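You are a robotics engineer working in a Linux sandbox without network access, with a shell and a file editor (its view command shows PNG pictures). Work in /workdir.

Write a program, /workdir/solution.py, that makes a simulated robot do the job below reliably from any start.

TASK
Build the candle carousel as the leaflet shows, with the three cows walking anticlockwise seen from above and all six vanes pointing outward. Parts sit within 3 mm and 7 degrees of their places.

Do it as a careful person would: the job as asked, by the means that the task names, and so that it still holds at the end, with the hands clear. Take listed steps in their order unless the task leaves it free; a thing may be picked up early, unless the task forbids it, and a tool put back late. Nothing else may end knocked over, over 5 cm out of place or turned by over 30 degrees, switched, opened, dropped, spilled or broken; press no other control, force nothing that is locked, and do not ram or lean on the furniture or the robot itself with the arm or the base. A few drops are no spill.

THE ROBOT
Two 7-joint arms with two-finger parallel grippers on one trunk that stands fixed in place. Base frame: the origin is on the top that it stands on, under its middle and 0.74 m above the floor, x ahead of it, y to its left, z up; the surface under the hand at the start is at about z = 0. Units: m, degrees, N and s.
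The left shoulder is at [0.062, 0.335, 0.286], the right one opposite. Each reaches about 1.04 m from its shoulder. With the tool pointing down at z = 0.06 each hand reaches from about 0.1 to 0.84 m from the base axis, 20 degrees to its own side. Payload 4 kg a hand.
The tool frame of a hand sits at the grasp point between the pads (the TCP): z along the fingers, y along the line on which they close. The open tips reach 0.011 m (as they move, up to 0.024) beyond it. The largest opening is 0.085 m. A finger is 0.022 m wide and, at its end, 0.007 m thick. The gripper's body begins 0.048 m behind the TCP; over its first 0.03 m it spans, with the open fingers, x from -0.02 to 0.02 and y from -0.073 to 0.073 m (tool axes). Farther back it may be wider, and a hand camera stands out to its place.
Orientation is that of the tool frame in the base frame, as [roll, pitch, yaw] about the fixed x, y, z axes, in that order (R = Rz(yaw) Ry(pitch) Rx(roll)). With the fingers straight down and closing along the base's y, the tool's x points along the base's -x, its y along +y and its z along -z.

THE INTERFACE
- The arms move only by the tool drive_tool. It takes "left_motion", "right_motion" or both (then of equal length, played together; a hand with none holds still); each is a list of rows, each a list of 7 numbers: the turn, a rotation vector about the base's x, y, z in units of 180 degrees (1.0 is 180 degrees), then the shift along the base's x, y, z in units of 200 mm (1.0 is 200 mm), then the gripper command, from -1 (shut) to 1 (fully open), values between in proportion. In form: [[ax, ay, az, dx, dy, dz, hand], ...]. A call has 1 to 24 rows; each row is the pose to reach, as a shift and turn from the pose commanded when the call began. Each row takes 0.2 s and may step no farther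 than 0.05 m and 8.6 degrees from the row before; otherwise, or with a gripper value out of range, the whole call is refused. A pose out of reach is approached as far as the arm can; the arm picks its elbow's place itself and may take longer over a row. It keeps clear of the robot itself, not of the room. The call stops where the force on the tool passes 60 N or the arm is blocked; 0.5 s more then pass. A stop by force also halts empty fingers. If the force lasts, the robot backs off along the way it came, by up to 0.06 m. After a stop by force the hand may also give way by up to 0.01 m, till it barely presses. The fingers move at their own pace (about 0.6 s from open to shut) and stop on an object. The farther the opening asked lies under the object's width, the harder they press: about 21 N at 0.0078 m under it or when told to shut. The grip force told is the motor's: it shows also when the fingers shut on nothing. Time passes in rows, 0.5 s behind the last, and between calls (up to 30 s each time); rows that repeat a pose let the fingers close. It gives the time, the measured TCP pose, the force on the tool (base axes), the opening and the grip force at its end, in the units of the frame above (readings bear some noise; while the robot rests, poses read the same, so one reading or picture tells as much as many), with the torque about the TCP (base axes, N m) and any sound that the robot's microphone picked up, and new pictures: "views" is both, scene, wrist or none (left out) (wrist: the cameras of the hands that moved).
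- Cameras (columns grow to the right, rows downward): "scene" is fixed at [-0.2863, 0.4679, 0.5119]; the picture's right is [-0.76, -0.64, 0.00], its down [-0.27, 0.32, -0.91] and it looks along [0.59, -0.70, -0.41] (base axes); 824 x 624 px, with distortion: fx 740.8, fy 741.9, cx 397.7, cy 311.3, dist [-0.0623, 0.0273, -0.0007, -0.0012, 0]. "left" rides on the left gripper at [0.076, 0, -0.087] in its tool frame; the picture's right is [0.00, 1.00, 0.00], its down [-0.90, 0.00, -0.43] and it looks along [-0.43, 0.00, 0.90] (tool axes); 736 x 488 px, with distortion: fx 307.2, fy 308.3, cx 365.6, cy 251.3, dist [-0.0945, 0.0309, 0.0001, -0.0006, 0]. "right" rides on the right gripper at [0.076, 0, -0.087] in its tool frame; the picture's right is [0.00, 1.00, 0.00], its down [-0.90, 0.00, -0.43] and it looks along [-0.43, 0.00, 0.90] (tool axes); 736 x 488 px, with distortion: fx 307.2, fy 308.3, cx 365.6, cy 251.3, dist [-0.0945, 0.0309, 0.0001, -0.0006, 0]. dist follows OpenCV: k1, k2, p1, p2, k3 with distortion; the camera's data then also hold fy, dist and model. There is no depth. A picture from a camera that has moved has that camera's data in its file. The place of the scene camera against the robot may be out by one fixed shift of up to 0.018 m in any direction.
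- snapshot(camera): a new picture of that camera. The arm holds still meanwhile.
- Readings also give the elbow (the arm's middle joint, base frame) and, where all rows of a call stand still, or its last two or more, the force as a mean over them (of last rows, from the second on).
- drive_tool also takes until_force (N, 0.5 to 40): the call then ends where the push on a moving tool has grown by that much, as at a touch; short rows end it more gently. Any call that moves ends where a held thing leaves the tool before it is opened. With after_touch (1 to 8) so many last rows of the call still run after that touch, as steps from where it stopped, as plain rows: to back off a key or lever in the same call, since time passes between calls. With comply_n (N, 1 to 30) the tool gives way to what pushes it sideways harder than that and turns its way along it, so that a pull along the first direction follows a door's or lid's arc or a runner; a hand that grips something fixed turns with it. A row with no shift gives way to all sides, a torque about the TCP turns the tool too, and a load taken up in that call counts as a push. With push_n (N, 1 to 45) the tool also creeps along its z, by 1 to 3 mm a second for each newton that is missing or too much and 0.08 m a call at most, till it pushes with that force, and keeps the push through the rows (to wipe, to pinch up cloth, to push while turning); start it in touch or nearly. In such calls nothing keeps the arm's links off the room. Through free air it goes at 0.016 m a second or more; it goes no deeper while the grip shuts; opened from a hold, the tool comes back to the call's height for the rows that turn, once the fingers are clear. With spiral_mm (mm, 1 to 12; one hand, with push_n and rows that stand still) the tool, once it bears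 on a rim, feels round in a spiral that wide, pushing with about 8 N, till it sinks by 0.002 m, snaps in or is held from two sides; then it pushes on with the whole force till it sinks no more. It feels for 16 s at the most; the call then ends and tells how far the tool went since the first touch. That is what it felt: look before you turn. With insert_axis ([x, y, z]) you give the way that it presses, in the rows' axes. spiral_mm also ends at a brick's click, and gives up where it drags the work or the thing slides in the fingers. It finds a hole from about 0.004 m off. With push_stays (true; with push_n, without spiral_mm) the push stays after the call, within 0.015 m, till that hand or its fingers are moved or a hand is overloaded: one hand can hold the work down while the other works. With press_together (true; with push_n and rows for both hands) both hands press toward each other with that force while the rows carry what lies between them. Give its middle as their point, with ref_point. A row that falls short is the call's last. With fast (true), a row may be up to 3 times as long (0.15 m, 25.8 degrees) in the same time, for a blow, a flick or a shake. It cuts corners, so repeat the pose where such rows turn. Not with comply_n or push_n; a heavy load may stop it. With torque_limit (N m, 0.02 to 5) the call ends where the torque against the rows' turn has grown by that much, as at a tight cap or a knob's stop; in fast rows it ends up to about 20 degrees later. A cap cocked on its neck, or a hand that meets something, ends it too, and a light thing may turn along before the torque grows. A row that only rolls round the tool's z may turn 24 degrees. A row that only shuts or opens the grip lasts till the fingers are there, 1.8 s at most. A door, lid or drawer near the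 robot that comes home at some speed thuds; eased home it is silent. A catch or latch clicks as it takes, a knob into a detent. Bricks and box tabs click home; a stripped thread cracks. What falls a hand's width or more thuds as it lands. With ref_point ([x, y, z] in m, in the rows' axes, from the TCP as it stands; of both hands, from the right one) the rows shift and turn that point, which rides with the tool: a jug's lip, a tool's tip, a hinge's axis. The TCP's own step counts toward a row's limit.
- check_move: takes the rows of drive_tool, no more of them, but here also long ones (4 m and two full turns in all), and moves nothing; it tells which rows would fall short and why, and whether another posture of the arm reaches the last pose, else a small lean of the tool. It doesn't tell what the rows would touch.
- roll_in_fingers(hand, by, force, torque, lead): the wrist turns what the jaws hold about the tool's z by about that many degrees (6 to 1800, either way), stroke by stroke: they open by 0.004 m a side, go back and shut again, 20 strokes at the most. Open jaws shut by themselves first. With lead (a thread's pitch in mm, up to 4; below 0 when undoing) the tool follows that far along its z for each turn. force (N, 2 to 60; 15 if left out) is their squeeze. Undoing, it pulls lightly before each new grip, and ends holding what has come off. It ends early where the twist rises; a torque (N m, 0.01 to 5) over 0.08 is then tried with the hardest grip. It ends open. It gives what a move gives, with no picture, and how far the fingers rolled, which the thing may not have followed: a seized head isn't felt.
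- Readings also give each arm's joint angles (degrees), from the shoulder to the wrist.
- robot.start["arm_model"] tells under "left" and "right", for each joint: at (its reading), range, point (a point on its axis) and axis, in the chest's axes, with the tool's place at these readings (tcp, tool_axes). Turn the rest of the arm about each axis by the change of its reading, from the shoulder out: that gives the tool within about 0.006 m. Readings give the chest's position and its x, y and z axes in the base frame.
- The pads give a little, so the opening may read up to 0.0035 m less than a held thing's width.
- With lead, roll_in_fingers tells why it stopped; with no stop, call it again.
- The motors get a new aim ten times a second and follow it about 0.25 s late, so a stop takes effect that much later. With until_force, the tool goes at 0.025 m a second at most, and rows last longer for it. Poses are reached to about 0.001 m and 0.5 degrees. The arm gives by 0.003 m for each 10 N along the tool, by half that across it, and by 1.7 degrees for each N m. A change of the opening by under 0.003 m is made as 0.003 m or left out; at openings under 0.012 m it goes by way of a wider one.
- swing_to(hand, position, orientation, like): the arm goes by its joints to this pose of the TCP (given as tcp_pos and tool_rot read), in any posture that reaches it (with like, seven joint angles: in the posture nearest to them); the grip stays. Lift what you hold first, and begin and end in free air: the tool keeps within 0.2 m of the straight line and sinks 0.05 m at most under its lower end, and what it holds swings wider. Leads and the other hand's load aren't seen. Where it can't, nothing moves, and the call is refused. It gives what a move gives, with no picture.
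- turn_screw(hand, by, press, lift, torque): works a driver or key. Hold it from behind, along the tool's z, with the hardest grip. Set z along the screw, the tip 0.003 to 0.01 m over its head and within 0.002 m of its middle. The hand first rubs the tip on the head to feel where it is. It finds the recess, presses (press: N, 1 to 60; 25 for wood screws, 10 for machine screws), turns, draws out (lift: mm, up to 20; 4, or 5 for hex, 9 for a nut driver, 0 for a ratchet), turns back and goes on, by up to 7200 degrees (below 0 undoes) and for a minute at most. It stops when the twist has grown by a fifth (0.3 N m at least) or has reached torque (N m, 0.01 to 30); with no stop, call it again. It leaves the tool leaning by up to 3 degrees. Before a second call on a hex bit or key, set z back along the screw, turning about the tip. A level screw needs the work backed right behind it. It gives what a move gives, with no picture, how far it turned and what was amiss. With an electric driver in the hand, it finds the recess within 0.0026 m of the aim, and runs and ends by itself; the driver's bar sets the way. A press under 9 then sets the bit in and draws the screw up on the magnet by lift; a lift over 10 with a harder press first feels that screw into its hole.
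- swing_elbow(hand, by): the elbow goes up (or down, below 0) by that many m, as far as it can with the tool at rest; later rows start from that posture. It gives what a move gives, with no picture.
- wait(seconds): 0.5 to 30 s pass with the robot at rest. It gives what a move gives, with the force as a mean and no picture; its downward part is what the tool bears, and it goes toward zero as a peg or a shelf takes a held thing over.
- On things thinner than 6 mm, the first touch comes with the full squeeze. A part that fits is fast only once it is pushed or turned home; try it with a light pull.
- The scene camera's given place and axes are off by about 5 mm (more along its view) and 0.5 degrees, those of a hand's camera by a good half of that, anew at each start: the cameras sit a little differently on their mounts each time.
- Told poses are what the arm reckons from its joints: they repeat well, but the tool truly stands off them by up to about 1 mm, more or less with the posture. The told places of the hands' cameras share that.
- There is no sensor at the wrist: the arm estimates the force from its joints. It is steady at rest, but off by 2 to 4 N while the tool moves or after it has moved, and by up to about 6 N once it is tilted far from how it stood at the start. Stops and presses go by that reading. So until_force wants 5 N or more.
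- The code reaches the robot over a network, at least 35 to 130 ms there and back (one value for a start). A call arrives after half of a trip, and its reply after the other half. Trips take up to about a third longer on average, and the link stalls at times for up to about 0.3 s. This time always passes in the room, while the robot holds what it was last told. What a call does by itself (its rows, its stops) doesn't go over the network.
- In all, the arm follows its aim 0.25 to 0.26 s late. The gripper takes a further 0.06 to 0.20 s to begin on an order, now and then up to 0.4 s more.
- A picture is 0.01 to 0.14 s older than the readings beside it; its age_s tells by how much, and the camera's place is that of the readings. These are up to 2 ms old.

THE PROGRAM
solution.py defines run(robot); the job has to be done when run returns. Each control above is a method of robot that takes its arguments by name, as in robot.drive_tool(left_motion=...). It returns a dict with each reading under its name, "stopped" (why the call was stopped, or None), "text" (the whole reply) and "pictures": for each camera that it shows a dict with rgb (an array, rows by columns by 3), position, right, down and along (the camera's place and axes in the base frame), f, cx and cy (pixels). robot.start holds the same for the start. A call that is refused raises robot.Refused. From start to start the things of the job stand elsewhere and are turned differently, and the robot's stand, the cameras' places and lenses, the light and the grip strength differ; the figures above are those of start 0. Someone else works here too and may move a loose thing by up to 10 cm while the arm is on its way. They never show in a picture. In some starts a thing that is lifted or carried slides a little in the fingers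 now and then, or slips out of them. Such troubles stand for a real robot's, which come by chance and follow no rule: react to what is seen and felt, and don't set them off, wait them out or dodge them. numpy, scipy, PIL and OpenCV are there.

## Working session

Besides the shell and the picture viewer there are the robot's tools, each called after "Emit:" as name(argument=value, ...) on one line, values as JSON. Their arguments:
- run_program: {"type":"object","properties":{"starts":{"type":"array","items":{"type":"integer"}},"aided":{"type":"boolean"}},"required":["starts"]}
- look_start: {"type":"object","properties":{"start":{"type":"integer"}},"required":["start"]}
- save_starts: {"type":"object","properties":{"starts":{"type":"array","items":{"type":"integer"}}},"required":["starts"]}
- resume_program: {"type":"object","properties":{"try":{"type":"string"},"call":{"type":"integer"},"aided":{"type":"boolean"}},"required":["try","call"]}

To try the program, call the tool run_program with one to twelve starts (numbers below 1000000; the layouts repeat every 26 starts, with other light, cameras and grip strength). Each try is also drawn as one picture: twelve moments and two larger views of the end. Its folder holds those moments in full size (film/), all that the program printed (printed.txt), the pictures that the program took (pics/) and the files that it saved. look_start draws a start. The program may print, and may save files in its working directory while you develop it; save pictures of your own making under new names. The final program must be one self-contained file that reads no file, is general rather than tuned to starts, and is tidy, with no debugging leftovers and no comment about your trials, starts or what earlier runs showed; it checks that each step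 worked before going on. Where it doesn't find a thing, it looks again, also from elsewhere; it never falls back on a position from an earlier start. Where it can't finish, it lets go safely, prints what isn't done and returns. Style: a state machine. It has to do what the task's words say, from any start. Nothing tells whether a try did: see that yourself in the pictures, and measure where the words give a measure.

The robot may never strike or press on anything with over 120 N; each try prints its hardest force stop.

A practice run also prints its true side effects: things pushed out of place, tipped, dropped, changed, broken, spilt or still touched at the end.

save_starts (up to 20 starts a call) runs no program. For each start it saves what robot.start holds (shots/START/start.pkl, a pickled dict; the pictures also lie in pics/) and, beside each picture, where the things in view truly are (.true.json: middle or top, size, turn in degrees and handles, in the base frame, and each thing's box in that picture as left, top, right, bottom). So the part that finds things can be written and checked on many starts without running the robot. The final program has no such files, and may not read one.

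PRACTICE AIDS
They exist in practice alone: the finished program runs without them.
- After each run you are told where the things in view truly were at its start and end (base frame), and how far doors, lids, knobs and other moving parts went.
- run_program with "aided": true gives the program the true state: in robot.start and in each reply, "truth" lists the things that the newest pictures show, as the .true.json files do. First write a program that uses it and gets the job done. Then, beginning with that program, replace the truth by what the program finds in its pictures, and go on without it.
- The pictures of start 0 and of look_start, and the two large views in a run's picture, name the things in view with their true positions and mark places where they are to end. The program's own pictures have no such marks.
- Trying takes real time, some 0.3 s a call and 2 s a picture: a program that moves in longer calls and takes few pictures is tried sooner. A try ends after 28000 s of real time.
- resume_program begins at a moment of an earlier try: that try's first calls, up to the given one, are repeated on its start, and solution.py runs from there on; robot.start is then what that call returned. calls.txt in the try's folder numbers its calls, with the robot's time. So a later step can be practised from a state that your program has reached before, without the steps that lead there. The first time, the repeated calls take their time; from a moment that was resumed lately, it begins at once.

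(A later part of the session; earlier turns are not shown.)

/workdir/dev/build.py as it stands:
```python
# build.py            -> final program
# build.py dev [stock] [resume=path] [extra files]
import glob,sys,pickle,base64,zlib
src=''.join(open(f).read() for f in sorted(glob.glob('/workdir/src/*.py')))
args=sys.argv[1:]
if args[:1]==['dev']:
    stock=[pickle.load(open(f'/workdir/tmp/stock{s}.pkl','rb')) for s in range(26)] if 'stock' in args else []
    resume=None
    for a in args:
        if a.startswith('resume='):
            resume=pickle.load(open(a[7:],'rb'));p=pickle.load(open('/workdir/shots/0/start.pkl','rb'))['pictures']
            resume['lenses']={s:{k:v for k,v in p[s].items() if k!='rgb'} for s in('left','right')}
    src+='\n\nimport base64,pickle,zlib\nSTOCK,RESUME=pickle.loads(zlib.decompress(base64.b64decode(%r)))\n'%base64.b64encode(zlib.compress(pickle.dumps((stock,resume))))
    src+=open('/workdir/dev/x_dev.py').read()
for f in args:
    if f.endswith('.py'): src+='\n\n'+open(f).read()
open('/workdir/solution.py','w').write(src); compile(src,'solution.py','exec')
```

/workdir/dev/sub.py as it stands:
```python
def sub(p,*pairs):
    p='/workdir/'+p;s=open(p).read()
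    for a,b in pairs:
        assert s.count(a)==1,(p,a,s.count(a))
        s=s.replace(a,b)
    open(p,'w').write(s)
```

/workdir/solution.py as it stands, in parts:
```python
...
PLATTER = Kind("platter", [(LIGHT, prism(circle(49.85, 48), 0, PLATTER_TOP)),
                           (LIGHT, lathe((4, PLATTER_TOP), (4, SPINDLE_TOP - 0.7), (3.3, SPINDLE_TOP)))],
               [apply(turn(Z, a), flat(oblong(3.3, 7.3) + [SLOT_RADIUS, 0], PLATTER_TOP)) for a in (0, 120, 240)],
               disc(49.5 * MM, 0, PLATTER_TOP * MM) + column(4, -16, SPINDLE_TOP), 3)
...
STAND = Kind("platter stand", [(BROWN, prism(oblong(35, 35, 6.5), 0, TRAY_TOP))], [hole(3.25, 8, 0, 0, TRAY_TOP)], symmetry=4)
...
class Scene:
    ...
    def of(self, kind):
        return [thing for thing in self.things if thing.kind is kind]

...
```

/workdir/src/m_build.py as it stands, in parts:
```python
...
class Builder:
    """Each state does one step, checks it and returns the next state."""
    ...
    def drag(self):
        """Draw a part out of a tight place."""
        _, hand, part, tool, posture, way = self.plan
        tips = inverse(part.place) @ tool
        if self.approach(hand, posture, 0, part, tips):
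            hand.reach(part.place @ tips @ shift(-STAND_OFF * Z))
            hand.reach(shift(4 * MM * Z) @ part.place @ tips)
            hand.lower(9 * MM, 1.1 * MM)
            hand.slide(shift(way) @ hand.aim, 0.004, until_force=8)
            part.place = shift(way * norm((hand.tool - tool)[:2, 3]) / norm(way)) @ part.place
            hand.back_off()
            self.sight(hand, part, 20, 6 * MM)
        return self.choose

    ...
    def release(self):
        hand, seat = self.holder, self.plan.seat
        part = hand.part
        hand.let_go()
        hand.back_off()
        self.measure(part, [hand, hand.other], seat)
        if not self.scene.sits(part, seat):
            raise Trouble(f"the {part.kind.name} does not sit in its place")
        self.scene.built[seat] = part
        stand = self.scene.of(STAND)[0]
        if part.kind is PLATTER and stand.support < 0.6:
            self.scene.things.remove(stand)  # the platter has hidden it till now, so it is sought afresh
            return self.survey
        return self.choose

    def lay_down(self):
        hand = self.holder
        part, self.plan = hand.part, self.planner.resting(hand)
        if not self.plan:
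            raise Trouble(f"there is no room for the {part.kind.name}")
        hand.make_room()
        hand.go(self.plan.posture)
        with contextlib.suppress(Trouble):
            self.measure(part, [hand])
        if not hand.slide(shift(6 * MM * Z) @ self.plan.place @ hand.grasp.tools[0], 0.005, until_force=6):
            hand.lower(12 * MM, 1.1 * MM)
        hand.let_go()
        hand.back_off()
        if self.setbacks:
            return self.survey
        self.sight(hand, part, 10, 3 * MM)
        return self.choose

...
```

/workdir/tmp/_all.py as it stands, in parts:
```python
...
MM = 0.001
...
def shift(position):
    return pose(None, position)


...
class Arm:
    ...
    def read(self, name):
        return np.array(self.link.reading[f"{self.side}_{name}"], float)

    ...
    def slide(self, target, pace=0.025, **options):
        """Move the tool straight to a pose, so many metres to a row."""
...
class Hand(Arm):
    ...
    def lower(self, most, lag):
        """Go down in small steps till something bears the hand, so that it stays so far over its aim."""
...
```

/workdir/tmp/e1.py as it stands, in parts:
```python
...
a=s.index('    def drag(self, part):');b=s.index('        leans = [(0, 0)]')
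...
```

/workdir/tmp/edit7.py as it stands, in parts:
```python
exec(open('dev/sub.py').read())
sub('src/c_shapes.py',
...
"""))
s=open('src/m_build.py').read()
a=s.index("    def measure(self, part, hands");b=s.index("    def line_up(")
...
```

```bash
cd /workdir && export OPENBLAS_NUM_THREADS=1 && grep -v step runs/020_start125/log.txt | sed -n '/^\[7[0-9] /,/^\[10[0-9] /p' | cut -c1-170 | head -12; python3 - <<'EOF'
exec(open('dev/sub.py').read())
sub('src/m_build.py',
("""            hand.lower(9 * MM, 1.1 * MM)
            hand.slide(shift(way) @ hand.aim, 0.004, until_force=8)
""","""            hand.lower(12 * MM, 1.1 * MM)
            hand.slide(shift(way) @ hand.aim, 0.003, until_force=12, push_n=6)
            hand.aim = hand.tool
"""))
EOF
cat > tmp/x_drag.py <<'EOF'
DEV_TROUBLES=3;STEPLOG=False
_drag=Builder.drag;_count=[0]
def drag(self):
    _,hand,part,tool,posture,way=self.plan;before=part.middle;_d=hand.drive
    def d(t,**o):
        r=_d(t,**o)
        if 'push_n' in o: print('  push',hand.tool[:3,3]*1e3,hand.read('wrist_force'),r,self.link.reading['text'][:200])
        return r
    hand.drive=d
    try: _drag(self)
    finally: del hand.drive
    print('DRAG',part.kind.name,'way',way*1e3,'moved',(part.middle-before)*1e3,'up',part.place[2,:3]);_count[0]+=1
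    if _count[0]>=4: return None
    self.plan=self.planner.drag(part) if _count[0]%2==0 else back(self,part,-way)
    return self.drag if self.plan else None
def back(b,part,way):
    b.planner.ways_out=lambda p:[(0,way)]
    try: return b.planner.drag(part)
    finally: del b.planner.ways_out
Builder.drag=drag
EOF
ls runs/020_start125/state00*.pkl
```

```text
[77 194s 403r]   sight vane (-0.6 9.8 -0.0 / -48.6 0.7 -6.9) s0.76/c0.92 s0.53/c0.85 s0.53/c0.84
[77 194s 403r] CHOOSE 
[77 194s 422r] DRAG left vane at [ 361.55 -154.95    8.97] way [-19.15 -16.07   0.  ] cost 4.11 z[ 0.  0. -1.]
[81 204s 430r]   sight vane (0.3 0.1 -1.2 / 0.2 -0.7 -0.5) s0.89/c0.97 s0.64/c0.89 s0.65/c0.89
[93 217s 440r]   sight vane (-21.5 8.8 -10.8 / 2.4 -17.3 -11.8) s0.73/c0.96 s0.57/c0.81 s0.51/c0.84
[93 217s 440r] CHOOSE 
[93 217s 444r] PICK left platter at [183.24  87.72 101.32] up[-0.  0.  1.] cost 0.63 w8 o22 z[ 0.  0. -1.] x[-0.5  -0.87  0.  ] tip[  0.   0. 100.]
[97 225s 449r]   sight platter (0.5 -0.1 -0.1 / -0.0 -0.1 -0.1) s0.88/c0.93
[101 231s 453r] EXAMINE 
runs/020_start125/state0000.pkl
runs/020_start125/state0053.pkl
runs/020_start125/state0061.pkl
runs/020_start125/state0077.pkl
runs/020_start125/state0093.pkl
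```

```bash
cd /workdir && python3 dev/build.py dev resume=runs/020_start125/state0077.pkl tmp/x_drag.py && sed -n 76,79p runs/020_start125/calls.txt | cut -c1-150
```

```text
76 193.7 s drive_tool
77 193.8 s snapshot
78 200.1 s drive_tool
79 201.8 s swing_to
```

Emit:
resume_program(try="020_start125", call=77)

```text
start 125: the program ran to its end; ended at 268 s after 59 calls; force stops 0; side effects: none; picture: runs/021_start125/film.png
truly, at the start (base frame, m): carousel base middle [0.282, -0.08, 0.009], turned -90.0 degrees; carousel platter middle [0.184, 0.087, 0.093], turned -71.0 degrees; wooden cow middle [0.228, -0.255, 0.02], turned 22.0 degrees; wooden cow middle [0.256, -0.322, 0.02], turned 28.0 degrees; wooden cow middle [0.451, -0.371, 0.02], turned -171.0 degrees; carousel pillar middle [0.454, -0.265, 0.082], turned -95.0 degrees; carousel candle middle [0.307, -0.314, 0.045], turned -88.0 degrees; carousel pillar middle [0.45, -0.321, 0.082], turned -95.0 degrees; carousel candle middle [0.367, -0.311, 0.045], turned -88.0 degrees; carousel crossbar middle [0.321, 0.142, 0.006], turned -94.0 degrees; carousel hub middle [0.13, -0.06, 0.013], turned -176.0 degrees; carousel vane middle [0.383, 0.239, 0.007], turned 168.0 degrees; carousel vane middle [0.401, 0.174, 0.01], turned 11.0 degrees; carousel vane middle [0.362, -0.156, 0.009], turned -141.0 degrees; carousel vane middle [0.484, 0.232, 0.01], turned 86.0 degrees; carousel vane middle [0.184, -0.192, 0.01], turned -176.0 degrees
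truly, at the end (base frame, m): carousel base middle [0.282, -0.08, 0.009], turned -90.0 degrees; carousel platter middle [0.184, 0.087, 0.093], turned -71.0 degrees; wooden cow middle [0.228, -0.255, 0.02], turned 22.0 degrees; wooden cow middle [0.256, -0.322, 0.02], turned 28.0 degrees; wooden cow middle [0.451, -0.371, 0.02], turned -171.0 degrees; carousel pillar middle [0.454, -0.265, 0.082], turned -95.0 degrees; carousel candle middle [0.307, -0.314, 0.045], turned -88.0 degrees; carousel pillar middle [0.45, -0.321, 0.082], turned -95.0 degrees; carousel candle middle [0.367, -0.311, 0.045], turned -88.0 degrees; carousel crossbar middle [0.321, 0.142, 0.006], turned -94.0 degrees; carousel hub middle [0.13, -0.06, 0.013], turned -176.0 degrees; carousel vane middle [0.383, 0.239, 0.007], turned 168.0 degrees; carousel vane middle [0.401, 0.174, 0.01], turned 11.0 degrees; carousel vane middle [0.357, -0.165, 0.009], turned -136.0 degrees; carousel vane middle [0.484, 0.232, 0.01], turned 86.0 degrees; carousel vane middle [0.184, -0.192, 0.01], turned -176.0 degrees
  push [ 358.7 -159.1   39.7] [2.8 3.7 5.5] None clock: 217.8
left_tcp_pos: [0.3587, -0.1591, 0.0397]
left_tool_rot: [179.5, 1.0, -179.9]
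left_wrist_force: [2.8, 3.7, 5.5]
left_torque: [-0.15, 0.21, -0.14]
left_gripper_width: 0.0
left_finger_force: 
DRAG vane way [-19.15 -16.07   0.  ] moved [-13.01  -5.86   4.61] up [ 0.    0.27 -0.96]
  push [ 380.8 -133.9   41.5] [-1.5 -2.1  6. ] None clock: 237.8
left_tcp_pos: [0.3808, -0.1339, 0.0415]
left_tool_rot: [179.5, 1.0, -90.5]
left_wrist_force: [-1.5, -2.1, 6.0]
left_torque: [0.05, 0.29, -0.09]
left_gripper_width: 0.0
left_finger_force: 
DRAG vane way [19.15 16.07 -0.  ] moved [16.48 14.04 -3.92] up [-0.01  0.3  -0.95]
  push [ 367.8 -153.2   39.6] [1.2 3.4 5.4] None clock: 254.8
left_tcp_pos: [0.3678, -0.1532, 0.0396]
left_tool_rot: [-179.8, -0.3, -89.7]
left_wrist_force: [1.2, 3.4, 5.4]
left_torque: [0.01, 0.1, 0.05]
left_gripper_width: 0.0
left_finger_force: 18
DRAG vane way [-12.5  -21.65   0.  ] moved [-10.77 -19.28  -0.09] up [-0.01  0.3  -0.95]
  push [ 366.9 -148.8   39.7] [3.3 0.2 1.5] stopped in row 5 (left hand): the force on the tool changed by as much as was asked; the commanded pose now lies on the row's line, as far along as the tool got clock: 266.5
left_tcp_pos: [0.3669, -0.1488, 0.0397]
left_tool_rot: [179.7, -0.6, -90.4]
left_wrist_force: [3.3, 0.2, 1.5]
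left_torque: [0.07, 0.47, 0.02]
left_gripper_width: 0.0
left_finger_force: 23
DRAG vane way [12.5  21.65 -0.  ] moved [ 1.46  0.94 -0.41] up [-0.01  0.31 -0.95]
built 0 troubles 0 calls 136 real 233 MB 230
```

```bash
cd /workdir && export OPENBLAS_NUM_THREADS=1 && python3 - <<'EOF'
exec(open('dev/sub.py').read())
sub('src/m_build.py',
("""        stand = self.scene.of(STAND)[0]
        if part.kind is PLATTER and stand.support < 0.6:
            self.scene.things.remove(stand)  # the platter has hidden it till now, so it is sought afresh
            return self.survey
""","""        if part.kind is PLATTER and self.scene.of(STAND)[0].support < 0.6:  # the platter has hidden its stand till now
            self.scene.things.remove(self.scene.of(STAND)[0])
            return self.survey
"""))
EOF
python3 dev/build.py; cat src/a_geometry.py | head -60; sed -n 1,48p src/f_colour.py; sed -n 231,250p src/h_arm.py; python3 -m pyflakes solution.py 2>&1 | head; python3 - <<'EOF'
import ast,re,collections
s=open('solution.py').read();t=ast.parse(s)
names=collections.Counter(re.findall(r'[A-Za-z_]\w*',s))
defs=[n.name for n in ast.walk(t) if isinstance(n,(ast.FunctionDef,ast.ClassDef))]+[x.id for n in t.body if isinstance(n,ast.Assign) for y in n.targets for x in ast.walk(y) if isinstance(x,ast.Name)]+[a.asname or a.name for n in t.body if isinstance(n,(ast.Import,ast.ImportFrom)) for a in n.names]
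print('unused',[d for d in defs if names[d]<2 and not d.startswith('__')]);print('lines',s.count('\n'),'longest',max(map(len,s.splitlines())),'open(' in s,'truth' in s,re.findall(r'print\(.*',s))
EOF
```

```text
import collections
import contextlib
import functools
import itertools
import math

import cv2
import numpy as np
from scipy import ndimage
from scipy.optimize import least_squares
from scipy.spatial import ConvexHull, cKDTree
from scipy.spatial.transform import Rotation

MM = 0.001
X, Y, Z = np.eye(3)


# ------------------------------------------------------------------ rigid motions

def unit(v):
    v = np.asarray(v, float)
    return v / np.maximum(np.linalg.norm(v, axis=-1, keepdims=True), 1e-12)


def norm(v):
    return np.linalg.norm(v, axis=-1)


def pose(rotation=None, position=(0, 0, 0)):
    out = np.eye(4)
    if rotation is not None:
        out[:3, :3] = rotation
    out[:3, 3] = position
    return out


def shift(position):
    return pose(None, position)


def turn(axis, degrees):
    return pose(Rotation.from_rotvec(unit(axis) * math.radians(degrees)).as_matrix())


def twist(step):
    """The motion made of a rotation vector and a shift."""
    return pose(cv2.Rodrigues(np.array(step[:3], float))[0], step[3:6])


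def twists(steps):
    out = np.tile(np.eye(4), (len(steps), 1, 1))
    out[:, :3, :3], out[:, :3, 3] = Rotation.from_rotvec(steps[:, :3]).as_matrix(), steps[:, 3:]
    return out


def about(point, motion):
    """The motion carried out about a point instead of the origin."""
    return shift(point) @ motion @ shift(-np.asarray(point))




# ------------------------------------------------------------------ colours, and finding things by them

# Each paint as a few clouds of tones (see tones) relative to the table's: middle, and the root of the spread.
PAINTS = (
    (TOP, (-1.20, -0.100, 0.070), (0.600, 0.030, 0.070, -0.020, -0.024, 0.030)),
    (TOP, (-0.30, -0.068, 0.033), (0.200, 0.007, 0.032, -0.006, -0.009, 0.014)),
    (TOP, (-0.00, 0.004, -0.003), (0.158, 0.007, 0.024, -0.005, -0.006, 0.012)),
    (LIGHT, (-0.45, -0.411, 0.160), (0.300, 0.015, 0.053, -0.017, -0.012, 0.019)),
    (LIGHT, (0.16, -0.275, 0.092), (0.208, 0.032, 0.039, -0.015, -0.012, 0.014)),
    (LIGHT, (0.41, -0.213, 0.051), (0.170, 0.011, 0.034, -0.015, -0.012, 0.018)),
    (DARK, (-1.04, -0.217, 0.298), (0.300, 0.016, 0.072, -0.006, -0.028, 0.026)),
    (DARK, (-0.43, -0.165, 0.242), (0.171, 0.026, 0.058, -0.020, -0.027, 0.019)),
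    (DARK, (-0.21, -0.018, 0.144), (0.185, 0.045, 0.051, -0.038, -0.035, 0.019)),
    (BROWN, (-0.90, -0.321, 0.283), (0.242, 0.002, 0.048, -0.013, -0.008, 0.023)),
    (BROWN, (-0.23, -0.225, 0.197), (0.179, 0.030, 0.051, -0.017, -0.018, 0.014)),
    (RED, (-1.32, -0.112, 1.178), (0.329, 0.008, 0.078, 0.010, -0.043, 0.147)),
    (RED, (-0.30, 0.110, 0.666), (0.314, 0.035, 0.034, -0.157, -0.063, 0.094)),
    (HIDE, (-0.85, -0.348, 0.481), (0.395, 0.100, 0.082, -0.100, -0.056, 0.053)),
    (HIDE, (-0.34, -0.242, 0.399), (0.273, 0.095, 0.080, -0.059, -0.040, 0.023)),
    (GREEN, (-1.49, -0.394, -0.249), (0.391, -0.072, 0.129, -0.049, 0.047, 0.149)),
    (GREEN, (-0.54, -0.414, -0.419), (0.275, 0.037, 0.098, -0.003, 0.084, 0.079)),
    (WHITE, (-0.17, 0.001, 0.047), (0.191, 0.017, 0.040, -0.020, -0.007, 0.034)),
    (WHITE, (0.39, 0.100, -0.061), (0.258, 0.015, 0.024, -0.028, -0.006, 0.024)),
)
TONE_LOW, TONE_STEP, TONE_COUNT = np.array([-3, -1, -0.9], "f4"), np.array([0.1, 0.016, 0.016], "f4"), (42, 88, 160)


def tones(rgb):
    """Lightness, blueness and redness on a logarithmic scale."""
    logs = np.log(np.asarray(rgb, "f4") + 6)
    return np.stack([logs[..., 1], logs[..., 2] - logs[..., 1], logs[..., 0] - logs[..., 1]], -1)


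@functools.cache
def tone_table():
    """For each paint and tone, from -1 (surely not this paint) to 1 (surely it)."""
    grid = TONE_LOW + TONE_STEP * np.indices(TONE_COUNT, "f4").reshape(3, -1).T
    density = np.zeros((8, len(grid)), "f4")
    for paint, middle, numbers in PAINTS:
        root = np.zeros((3, 3), "f4")
        root[np.tril_indices(3)] = numbers
        off = (grid - np.array(middle, "f4")) @ np.linalg.inv(root).T
        density[paint] += (1 + (off * off).sum(1) / 8) ** -5.5 / np.linalg.det(root)
    return (2 * density / (density.sum(0) + 0.3) - 1).astype("f2")


class Link:
    """The robot's interface, with the newest readings kept."""

    def __init__(self, robot):
        self.robot, self.reading = robot, dict(robot.start)

    def call(self, name, **arguments):
        try:
            reply = getattr(self.robot, name)(**arguments)
        except self.robot.Refused as refusal:
            raise Trouble(f"{name} was refused: {refusal}") from None
        self.reading.update(reply)
        return reply
python3.13: No module named pyflakes
unused ['least_squares']
lines 2592 longest 160 False False ['print(bodies, place, origin, size):', 'print(bodies, turn(Z, degrees), np.full(3, -half * CELL), (2 * half + 1,) * 2).astype("f4")', 'print(thing.shape.pieces, thing.place, GRID[0, 0], cells.shape) > 0', 'print(f"Setback: {trouble}.")', 'print("The carousel is built.")', 'print("Not built in:", ", ".join(f"{count} x {name}" for name, count in missing.items()) or "nothing, but the last check failed")']
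```

```bash
cd /workdir && head -20 src/a_geometry.py && grep -n "least_squares" src/*.py && cat dev/build.py && wc solution.py
```

```text
import collections
import contextlib
import functools
import itertools
import math

import cv2
import numpy as np
from scipy import ndimage
from scipy.optimize import least_squares
from scipy.spatial import ConvexHull, cKDTree
from scipy.spatial.transform import Rotation

MM = 0.001
X, Y, Z = np.eye(3)


# ------------------------------------------------------------------ rigid motions

def unit(v):
src/a_geometry.py:10:from scipy.optimize import least_squares
# build.py            -> final program
# build.py dev [stock] [resume=path] [extra files]
import glob,sys,pickle,base64,zlib
src=''.join(open(f).read() for f in sorted(glob.glob('/workdir/src/*.py')))
args=sys.argv[1:]
if args[:1]==['dev']:
    stock=[pickle.load(open(f'/workdir/tmp/stock{s}.pkl','rb')) for s in range(26)] if 'stock' in args else []
    resume=None
    for a in args:
        if a.startswith('resume='):
            resume=pickle.load(open(a[7:],'rb'));p=pickle.load(open('/workdir/shots/0/start.pkl','rb'))['pictures']
            resume['lenses']={s:{k:v for k,v in p[s].items() if k!='rgb'} for s in('left','right')}
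    src+='\n\nimport base64,pickle,zlib\nSTOCK,RESUME=pickle.loads(zlib.decompress(base64.b64decode(%r)))\n'%base64.b64encode(zlib.compress(pickle.dumps((stock,resume))))
    src+=open('/workdir/dev/x_dev.py').read()
for f in args:
    if f.endswith('.py'): src+='\n\n'+open(f).read()
open('/workdir/solution.py','w').write(src); compile(src,'solution.py','exec')
  2592  16386 137042 solution.py
```

```bash
cd /workdir && sed -i '/^from scipy.optimize import least_squares$/d' src/a_geometry.py && grep -n "^class \|^def " src/m_build.py && sed -n 1,60p src/m_build.py
```

```text
16:class Builder:
379:def run(robot):


# ------------------------------------------------------------------ the job, as a state machine

MOST_TROUBLES, MOST_PICKS = 40, 70
UNSEEN = block((0, -1, 0), (0.6, 1, 0.18))
UNSEEN_LEAFLETS = block((0, -1, 0), (0.1, 1, 0.33)).at(shift(0.45 * X) @ turn(Y, 35))
# Where the cameras stand to see the whole work top: x, y, the heading they look toward, and their lean from straight down.
OUTLOOKS = {"left": [(0.31, 0.2, 15, 15), (0.3, 0, 10, 15), (0.33, 0.04, 90, 20), (0.2, 0.06, 90, 20), (0.29, 0.18, 180, 24), (0.3, 0.03, 180, 25)],
            "right": [(0.3, -0.31, 15, 15), (0.28, -0.12, -15, 15), (0.33, -0.2, -90, 25), (0.21, -0.18, -90, 20), (0.28, -0.08, 180, 24),
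                      (0.3, -0.28, 180, 24)]}
ENTERED = 3.5 * MM
PECKS = [0 * X] * 2 + [radius * MM * level(degrees + 60 * radius) for radius in (0.7, 1.3) for degrees in (0, 180, 90, 270)]


class Builder:
    """Each state does one step, checks it and returns the next state."""

    def __init__(self, robot):
        self.link, self.scene = Link(robot), Scene()
        self.hands = left, right = [Hand(self.link, side, self.scene) for side in ("left", "right")]
        left.other, right.other = right, left
        self.planner, self.random = Planner(self.scene, self.hands), np.random.default_rng(0)
        self.plan, self.to_build, self.surveyed = None, True, False
        self.troubles = self.picks = self.passes = self.setbacks = 0

    @property
    def holder(self):
        return next((hand for hand in self.hands if hand.part), None)

    def run(self, state):
        while state:
            try:
                state = state()
            except Trouble as trouble:
                print(f"Setback: {trouble}.")
                self.troubles += 1
                state = self.recover if self.troubles < MOST_TROUBLES else self.give_up

    # ---- states

    def survey(self):
        """Look over the whole work top, from other places after every setback."""
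        scene = self.scene
        if scene.things:
            self.park_both()
        views = self.look_around(OUTLOOKS)
        if not scene.things:
            scene.find_room(views)
        back, middle = scene.of(LEAFLET)[0].place[:2, 3]
        views += self.look_around({"right": [(back - 0.05, scene.wall + 0.12, 180, 5), (back - 0.12, scene.wall + 0.14, 90, 0)],
                                   "left": [(back - 0.05, 0.2, 180, 5), (back - 0.04, middle, 180, 5)]})
        scene.take_stock(views)
        self.surveyed = True
        if scene.missing() and self.troubles < 2:
            raise Trouble(f"a {scene.missing()[0].name} was not found")
        return self.choose

    def choose(self):
        if not self.scene.open_seats():
```

```bash
cd /workdir && python3 - <<'E'
p='src/a_geometry.py'
s=open(p).read()
doc='''"""Builds the candle carousel: platter, cows, pillars, candles, crossbar, hub and vanes, in the leaflet's order.

The hand cameras find each part by its colour and fit a model to its edges. For every seat a planner chooses a grasp,
with a handover between the hands where the part lies the wrong way. The state machine (Builder) picks the part, measures
it in the fingers, inserts it under a force guard, checks that it is home, and looks again after any setback.
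"""
'''
if not s.startswith('"""'): open(p,'w').write(doc+s)
E
python3 dev/build.py && python3 -m pyflakes solution.py 2>&1 | head; grep -n "open(\|pickle\|DEV\|truth" solution.py | head; cp -r src tmp/src_bak8; cp solution.py tmp/solution_022.py; sed -n '/^class Builder/,$p' solution.py
```

```text
python3.13: No module named pyflakes
class Builder:
    """Each state does one step, checks it and returns the next state."""

    def __init__(self, robot):
        self.link, self.scene = Link(robot), Scene()
        self.hands = left, right = [Hand(self.link, side, self.scene) for side in ("left", "right")]
        left.other, right.other = right, left
        self.planner, self.random = Planner(self.scene, self.hands), np.random.default_rng(0)
        self.plan, self.to_build, self.surveyed = None, True, False
        self.troubles = self.picks = self.passes = self.setbacks = 0

    @property
    def holder(self):
        return next((hand for hand in self.hands if hand.part), None)

    def run(self, state):
        while state:
            try:
                state = state()
            except Trouble as trouble:
                print(f"Setback: {trouble}.")
                self.troubles += 1
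                state = self.recover if self.troubles < MOST_TROUBLES else self.give_up

    # ---- states

    def survey(self):
        """Look over the whole work top, from other places after every setback."""
        scene = self.scene
        if scene.things:
            self.park_both()
        views = self.look_around(OUTLOOKS)
        if not scene.things:
            scene.find_room(views)
        back, middle = scene.of(LEAFLET)[0].place[:2, 3]
        views += self.look_around({"right": [(back - 0.05, scene.wall + 0.12, 180, 5), (back - 0.12, scene.wall + 0.14, 90, 0)],
                                   "left": [(back - 0.05, 0.2, 180, 5), (back - 0.04, middle, 180, 5)]})
        scene.take_stock(views)
        self.surveyed = True
        if scene.missing() and self.troubles < 2:
            raise Trouble(f"a {scene.missing()[0].name} was not found")
        return self.choose

    def choose(self):
        if not self.scene.open_seats():
            return self.finish if self.surveyed else self.survey
        if self.picks >= MOST_PICKS:
            return self.give_up
        self.plan = self.planner.next_move()
        if not self.plan:
            self.planner.tried.clear()
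            raise Trouble(f"no {self.scene.open_seats()[0].kind.name} can be reached")
        self.picks, self.passes, self.setbacks, self.surveyed = self.picks + 1, 0, 0, False
        return self.drag if isinstance(self.plan, Drag) else self.pick

    def drag(self):
        """Draw a part out of a tight place."""
        _, hand, part, tool, posture, way = self.plan
        tips = inverse(part.place) @ tool
        if self.approach(hand, posture, 0, part, tips):
            hand.reach(part.place @ tips @ shift(-STAND_OFF * Z))
            hand.reach(shift(4 * MM * Z) @ part.place @ tips)
            hand.lower(12 * MM, 1.1 * MM)
            hand.slide(shift(way) @ hand.aim, 0.003, until_force=12, push_n=6)
            hand.aim = hand.tool
            part.place = shift(way * norm((hand.tool - tool)[:2, 3]) / norm(way)) @ part.place
            hand.back_off()
            self.sight(hand, part, 20, 6 * MM)
        return self.choose

    def pick(self):
        _, hand, part, grasp, posture, self.to_build = self.plan
        if not self.approach(hand, posture, grasp.openings[0], part, grasp.tools[0]):
            return self.choose
        if not np.isfinite(grasp.strain(part.place, self.scene.solids(part).grown(-MM), 80)[0]):
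            return self.choose
        tool = part.place @ grasp.tools[0]
        self.planner.tried.append(tool)
        hand.reach(tool @ shift(-STAND_OFF * Z))
        hand.reach(tool)
        hand.shut(grasp)
        hand.hold(part, grasp)
        hand.leave(Z, 0.03)
        return self.examine

    def examine(self):
        """See how the part sits in the fingers, and choose what to do with it."""
        hand = self.holder
        self.measure(hand.part, [hand])
        if self.to_build and self.setbacks < 3:
            self.plan = self.planner.fitting(hand, hand.part, hand.grasp, True)
            if self.plan:
                return self.carry
            self.plan = self.planner.passing(hand) if self.passes < 4 else None
            if self.plan:
                return self.pass_on
        return self.lay_down

    def pass_on(self):
        """Give the part to the other hand, which takes it in a better way."""
        giver, (_, grasp, giving, taking) = self.holder, self.plan
        taker, part = giver.other, giver.part
        self.passes += 1
        if giver.route(giving, giver.surroundings()) is None:
            taker.park()
        giver.go(giving)
        taker.bring(taking, grasp.openings[0])
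        self.check_hold([giver, taker])
        taker.reach(part.place @ grasp.tools[0] @ shift(-0.03 * Z))
        self.check_hold([taker, giver])
        taker.reach(part.place @ grasp.tools[0])
        taker.shut(grasp)
        taker.hold(part, grasp)
        giver.let_go()
        giver.back_off()
        return self.examine

    def carry(self):
        """Bring the part over its seat, and the other hand's camera beside it."""
        hand, (_, seat, same, grasp, posture) = self.holder, self.plan
        hand.grasp = grasp
        hand.make_room()
        hand.go(posture)
        hand.other.set_fingers(0.02)
        hand.other.go(self.planner.lookout(hand, seat))
        self.check_hold([hand, hand.other], seat)
        if not np.isfinite(hand.grasp.strain(self.scene.goal(seat) @ same, self.scene.solids(hand.part).grown(-MM))[0]):
            raise Trouble(f"the {hand.part.kind.name} cannot be built in as it is held")
        hand.reach(shift(2 * HOVER * Z) @ self.scene.mouths(seat)[0] @ same @ hand.grasp.tools[0])
        return self.insert

    def insert(self):
        hand, seat = self.holder, self.plan.seat
        for gate in range(len(self.scene.mouths(seat))):
            if not any(self.enter(gate, aside) for aside in PECKS):
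                raise Trouble(f"the {hand.part.kind.name} does not go in")
        return self.square_up if seat.kind in (COW, VANE) else self.release

    def square_up(self):
        """Turn the platter or the hub back to how the leaflet shows it, by the part that has just gone in."""
        hand, rotor = self.holder, self.scene.parent(self.plan.seat)
        while abs(self.scene.spun(rotor)) > 2:
            before, back = rotor.place, about(rotor.place[:3, 3], turn(Z, -np.clip(self.scene.spun(rotor), -5, 5)))
            standing_still = self.scene.others(hand.part, rotor, *self.scene.riders(rotor))
            beside = join([hand.other.solids().grown(4 * MM)] + [thing.solids() for thing in standing_still])
            if (clearance(hand_solids(hand.grasp.openings[0]), back @ hand.aim, beside)[0] < MM
                    or hand.follow(hand.joints, [back @ hand.aim], hand.surroundings()) is None):
                break
            hand.reach(back @ hand.aim, MM)
            rotor.place = back @ before
            self.scene.carry_along(rotor, before)
        return self.release

    def release(self):
        hand, seat = self.holder, self.plan.seat
        part = hand.part
        hand.let_go()
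        hand.back_off()
        self.measure(part, [hand, hand.other], seat)
        if not self.scene.sits(part, seat):
            raise Trouble(f"the {part.kind.name} does not sit in its place")
        self.scene.built[seat] = part
        if part.kind is PLATTER and self.scene.of(STAND)[0].support < 0.6:  # the platter has hidden its stand till now
            self.scene.things.remove(self.scene.of(STAND)[0])
            return self.survey
        return self.choose

    def lay_down(self):
        hand = self.holder
        part, self.plan = hand.part, self.planner.resting(hand)
        if not self.plan:
            raise Trouble(f"there is no room for the {part.kind.name}")
        hand.make_room()
        hand.go(self.plan.posture)
        with contextlib.suppress(Trouble):
            self.measure(part, [hand])
        if not hand.slide(shift(6 * MM * Z) @ self.plan.place @ hand.grasp.tools[0], 0.005, until_force=6):
            hand.lower(12 * MM, 1.1 * MM)
        hand.let_go()
        hand.back_off()
        if self.setbacks:
            return self.survey
        self.sight(hand, part, 10, 3 * MM)
        return self.choose

    def recover(self):
        """Get both hands clear, then go on with the part that is still held or look at everything afresh."""
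        self.setbacks += 1
        for hand in sorted(self.hands, key=lambda hand: hand is self.holder):
            hand.aim = hand.tool
            if hand.part:
                hand.grip_again()
            if hand.part and self.setbacks > 5:
                hand.put_down()
            if not hand.part and hand.opening == 0:
                hand.set_fingers(hand.width + 0.01)
            if clearance(hand.hand(), hand.tool, hand.surroundings())[0] < 0.012:
                hand.leave(Z if hand.part or self.setbacks % 2 == 0 else -hand.tool[:3, 2], 0.03)
        if self.holder:
            return self.examine if self.setbacks < 4 else self.lay_down
        return self.survey

    def finish(self):
        self.park_both()
        print("The carousel is built.")

    def give_up(self):
        for hand in self.hands:
            with contextlib.suppress(Trouble):
                hand.aim = hand.tool
                if hand.part:
                    hand.put_down()
                hand.set_fingers(hand.width + 0.01)
                hand.back_off()
                hand.park()
        missing = collections.Counter(seat.kind.name for seat in itertools.chain(*STEPS) if seat not in self.scene.built)
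        print("Not built in:", ", ".join(f"{count} x {name}" for name, count in missing.items()) or "nothing, but the last check failed")

    # ---- what the states share

    def park_both(self):
        self.hands[1].make_room()
        self.hands[1].park()

    def look_around(self, outlooks):
        views, unseen = [], UNSEEN if self.scene.things else UNSEEN + UNSEEN_LEAFLETS
        for side, spots in outlooks.items():
            hand = next(hand for hand in self.hands if hand.side == side)
            hand.other.park(unseen)
            spots = spots + self.random.uniform(-1, 1, (len(spots), 4)) * [0.03, 0.03, 20, 4] * min(self.troubles, 1)
            tools = [shift((x, y, 0.35)) @ frame(-Z, -level(toward)) @ turn(Y, -lean) @ turn(Z, 90) @ inverse(CAMERA) for x, y, toward, lean in spots]
            world = hand.surroundings() + unseen
            tools = [tool for tool in tools if clearance(hand_solids(OPEN), tool, world)[0] > 0.005]
            while tools:
                options = [(costs[0] + 0.3 * np.abs(q[0] - hand.joints).max(), k, q[0])
                           for k, (q, costs) in enumerate(hand.postures(tool, world) for tool in tools) if len(q)]
                found = cheapest(options, len(options), lambda option: hand.route(option[2], world))
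                if not found:
                    break
                del tools[found[1]]
                hand.bring(found[2], OPEN, unseen)
                views.append(hand.look())
        return views

    def approach(self, hand, posture, opening, part, tool):
        """Bring a hand over a part and tell whether that lies as the plan had it."""
        hand.make_room()
        hand.bring(posture, opening)
        before = part.place
        self.sight(hand, part, 3, 1.5 * MM)
        distance, angle = difference(before @ tool, part.place @ tool)
        return distance < 5 * MM and angle < 10

    def sight(self, hand, part, degrees, metres):
        """Find a part that lies near its believed place, and make sure that it is not the other way round or on another face."""
        views, others, best = [hand.look()], self.scene.others(part), None

        def better(place, margin):
            found = Thing(part.kind, place)
            track([found], [Belief(place, degrees, metres, shift(found.middle))], views, others)
            return found if merit(found) > merit(best) + margin else best

        for twin in (np.eye(4), *part.kind.twins):
            best = better((best or part).place @ twin, 0.15)
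        if part.kind in (COW, VANE) and best.support < 0.7:
            rolled = recognise(part.kind, anyhow(part.kind, part.middle, 0.01), views, others, 6000)
            best = better(rolled.place, 0.1) if rolled else best
        if best.support < 0.5 or best.cover < -0.1:
            self.scene.things.remove(part)
            raise Trouble(f"the {part.kind.name} is not where it was expected")
        part.place = best.place

    def measure(self, part, hands, seat=None, afresh=True):
        """Fit a part, and what it is to go onto, to the pictures of these hands. Unless it is done afresh,
        nothing has touched them since the last time."""
        scene, views = self.scene, [hand.look() for hand in hands]
        carriers = [scene.parent(seat), *(scene.of(PLATTER) if seat.kind is CROSSBAR else [])] if seat else []
        things = [part, *carriers]
        trial = self.fitted(things, views, scene.others(*things), afresh)
        if seat and carriers[-1].kind is not BASE:
            trial = self.second_opinion(things, trial, views, afresh)
        if min(found.support for found in trial) < 0.45:
            raise Trouble(f"the {part.kind.name} cannot be made out")
        for thing, found in zip(things, trial):
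            before, thing.place, thing.support, thing.cover = thing.place, found.place, found.support, found.cover
            scene.carry_along(thing, before, *carriers)
        if self.holder:
            self.holder.hold(part, self.holder.grasp)

    def fitted(self, things, views, others, afresh):
        """Copies of a part and its carriers as the views show them; a held part that fits badly is sought farther off."""
        holder, (part, *carriers), options = self.holder, things, []
        play = {COW: (1, 1, 5), VANE: (1, 1, 5), HUB: (0.3, 0.3, 0.2)}.get(part.kind, (1, 1, 0.2))
        for doubt in (1, 4) if afresh else (0.25, 1, 4):
            trial = [Thing(thing.kind, thing.place) for thing in things]
            beliefs = [holder.belief(doubt * (1 + afresh * self.setbacks)) if holder else Belief(part.place, 4, 1.5 * MM)]
            beliefs += [Belief(thing.place, (0.2, 0.2, 1) if thing.kind is BASE else play, min(doubt, 1) * MM) for thing in carriers]
            if doubt < 1:
                fit(trial, beliefs, views, others, ROUGH[1:], views[1:])
            else:
                track(trial, beliefs, views, others, views[1:])
            options.append((min(thing.support for thing in trial) - 0.02 * doubt, trial))
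            if options[-1][0] > 0.58 or not holder:
                break
        return max(options, key=lambda option: option[0])[1]

    def second_opinion(self, things, trial, views, afresh):
        """The platter or the hub, which is the last of these things, may be too hidden by its cows or vanes to be found by itself.
        If it fits badly or strays from its seat, it is sought together with them."""
        *rest, rotor = things
        whole, others = self.scene.laden(rotor), self.scene.others(*things, *self.scene.riders(rotor, (COW, VANE)))
        seated = whole.place

        def trust(found):
            return found[-1].support - 0.1 * max(difference(found[-1].place, seated)[0] / MM - 2, 0)

        if trust(trial) > 0.8:
            return trial
        track([whole], [Belief(seated, (3, 3, 8), MM)], views, others + trial[:-1], views[1:])
        return max(trial, self.fitted([*rest, whole], views, others, afresh), key=trust)

    def check_hold(self, hands, seat=None):
        """Measure the held part. If it has shifted far in the fingers, the plan for it no longer stands."""
        hand, before = self.holder, self.holder.grasp.tools[0]
        self.measure(hand.part, hands, seat)
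        distance, angle = difference(before, hand.grasp.tools[0])
        if distance > 12 * MM or angle > 15:
            raise Trouble(f"the {hand.part.kind.name} has shifted in the fingers")

    def line_up(self, gate, aside):
        """Steer the held part to just over a mouth. Each move scatters a little, so the aim is the mean of what the looks ask for."""
        hand, (_, seat, same, _, _), looks = self.holder, self.plan, 0
        for attempt in range(6):
            self.measure(hand.part, [hand, hand.other], seat, not attempt)
            wanted, place = shift(HOVER * Z + aside) @ self.scene.mouths(seat)[gate], hand.part.place @ inverse(same)
            miss = apply(wanted, seat.corners) - apply(place, seat.corners)
            off = norm(miss[:, :2]).max()
            if attempt and off < (0.3 + 0.05 * attempt) * MM and abs(miss[0, 2]) < 2 * MM and difference(wanted, place)[1] < 1.2 or attempt == 5:
                return
            looks = looks + 1 if off < MM and abs(miss[0, 2]) < 2 * MM else 1
            hand.hop(between(hand.aim, wanted @ inverse(place) @ hand.aim, 1 / looks))

    def enter(self, gate, aside):
        """One attempt to lower the held part into a mouth; if it stops on the rim, it is lifted again."""
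        hand, (_, seat, same, _, _) = self.holder, self.plan
        self.line_up(gate, aside)
        mouths, start = self.scene.mouths(seat), hand.aim

        def depth():
            return mouths[gate][2, 3] - (hand.part.place @ inverse(same))[2, 3]

        hand.lower(ENTERED + MM - depth(), 1.1 * MM)
        if depth() < ENTERED:
            hand.slide(start, 3 * MM)
            return False
        if gate == len(mouths) - 1:
            hand.lower(seat.depth + 4 * MM - depth(), 1.8 * MM)
            if depth() < seat.depth - 2 * MM:
                hand.lower(seat.depth + 3 * MM - depth(), 3.2 * MM)
            hand.slide(shift(MM * Z) @ hand.aim)
        return True


def run(robot):
    builder = Builder(robot)
    builder.run(builder.survey)
```

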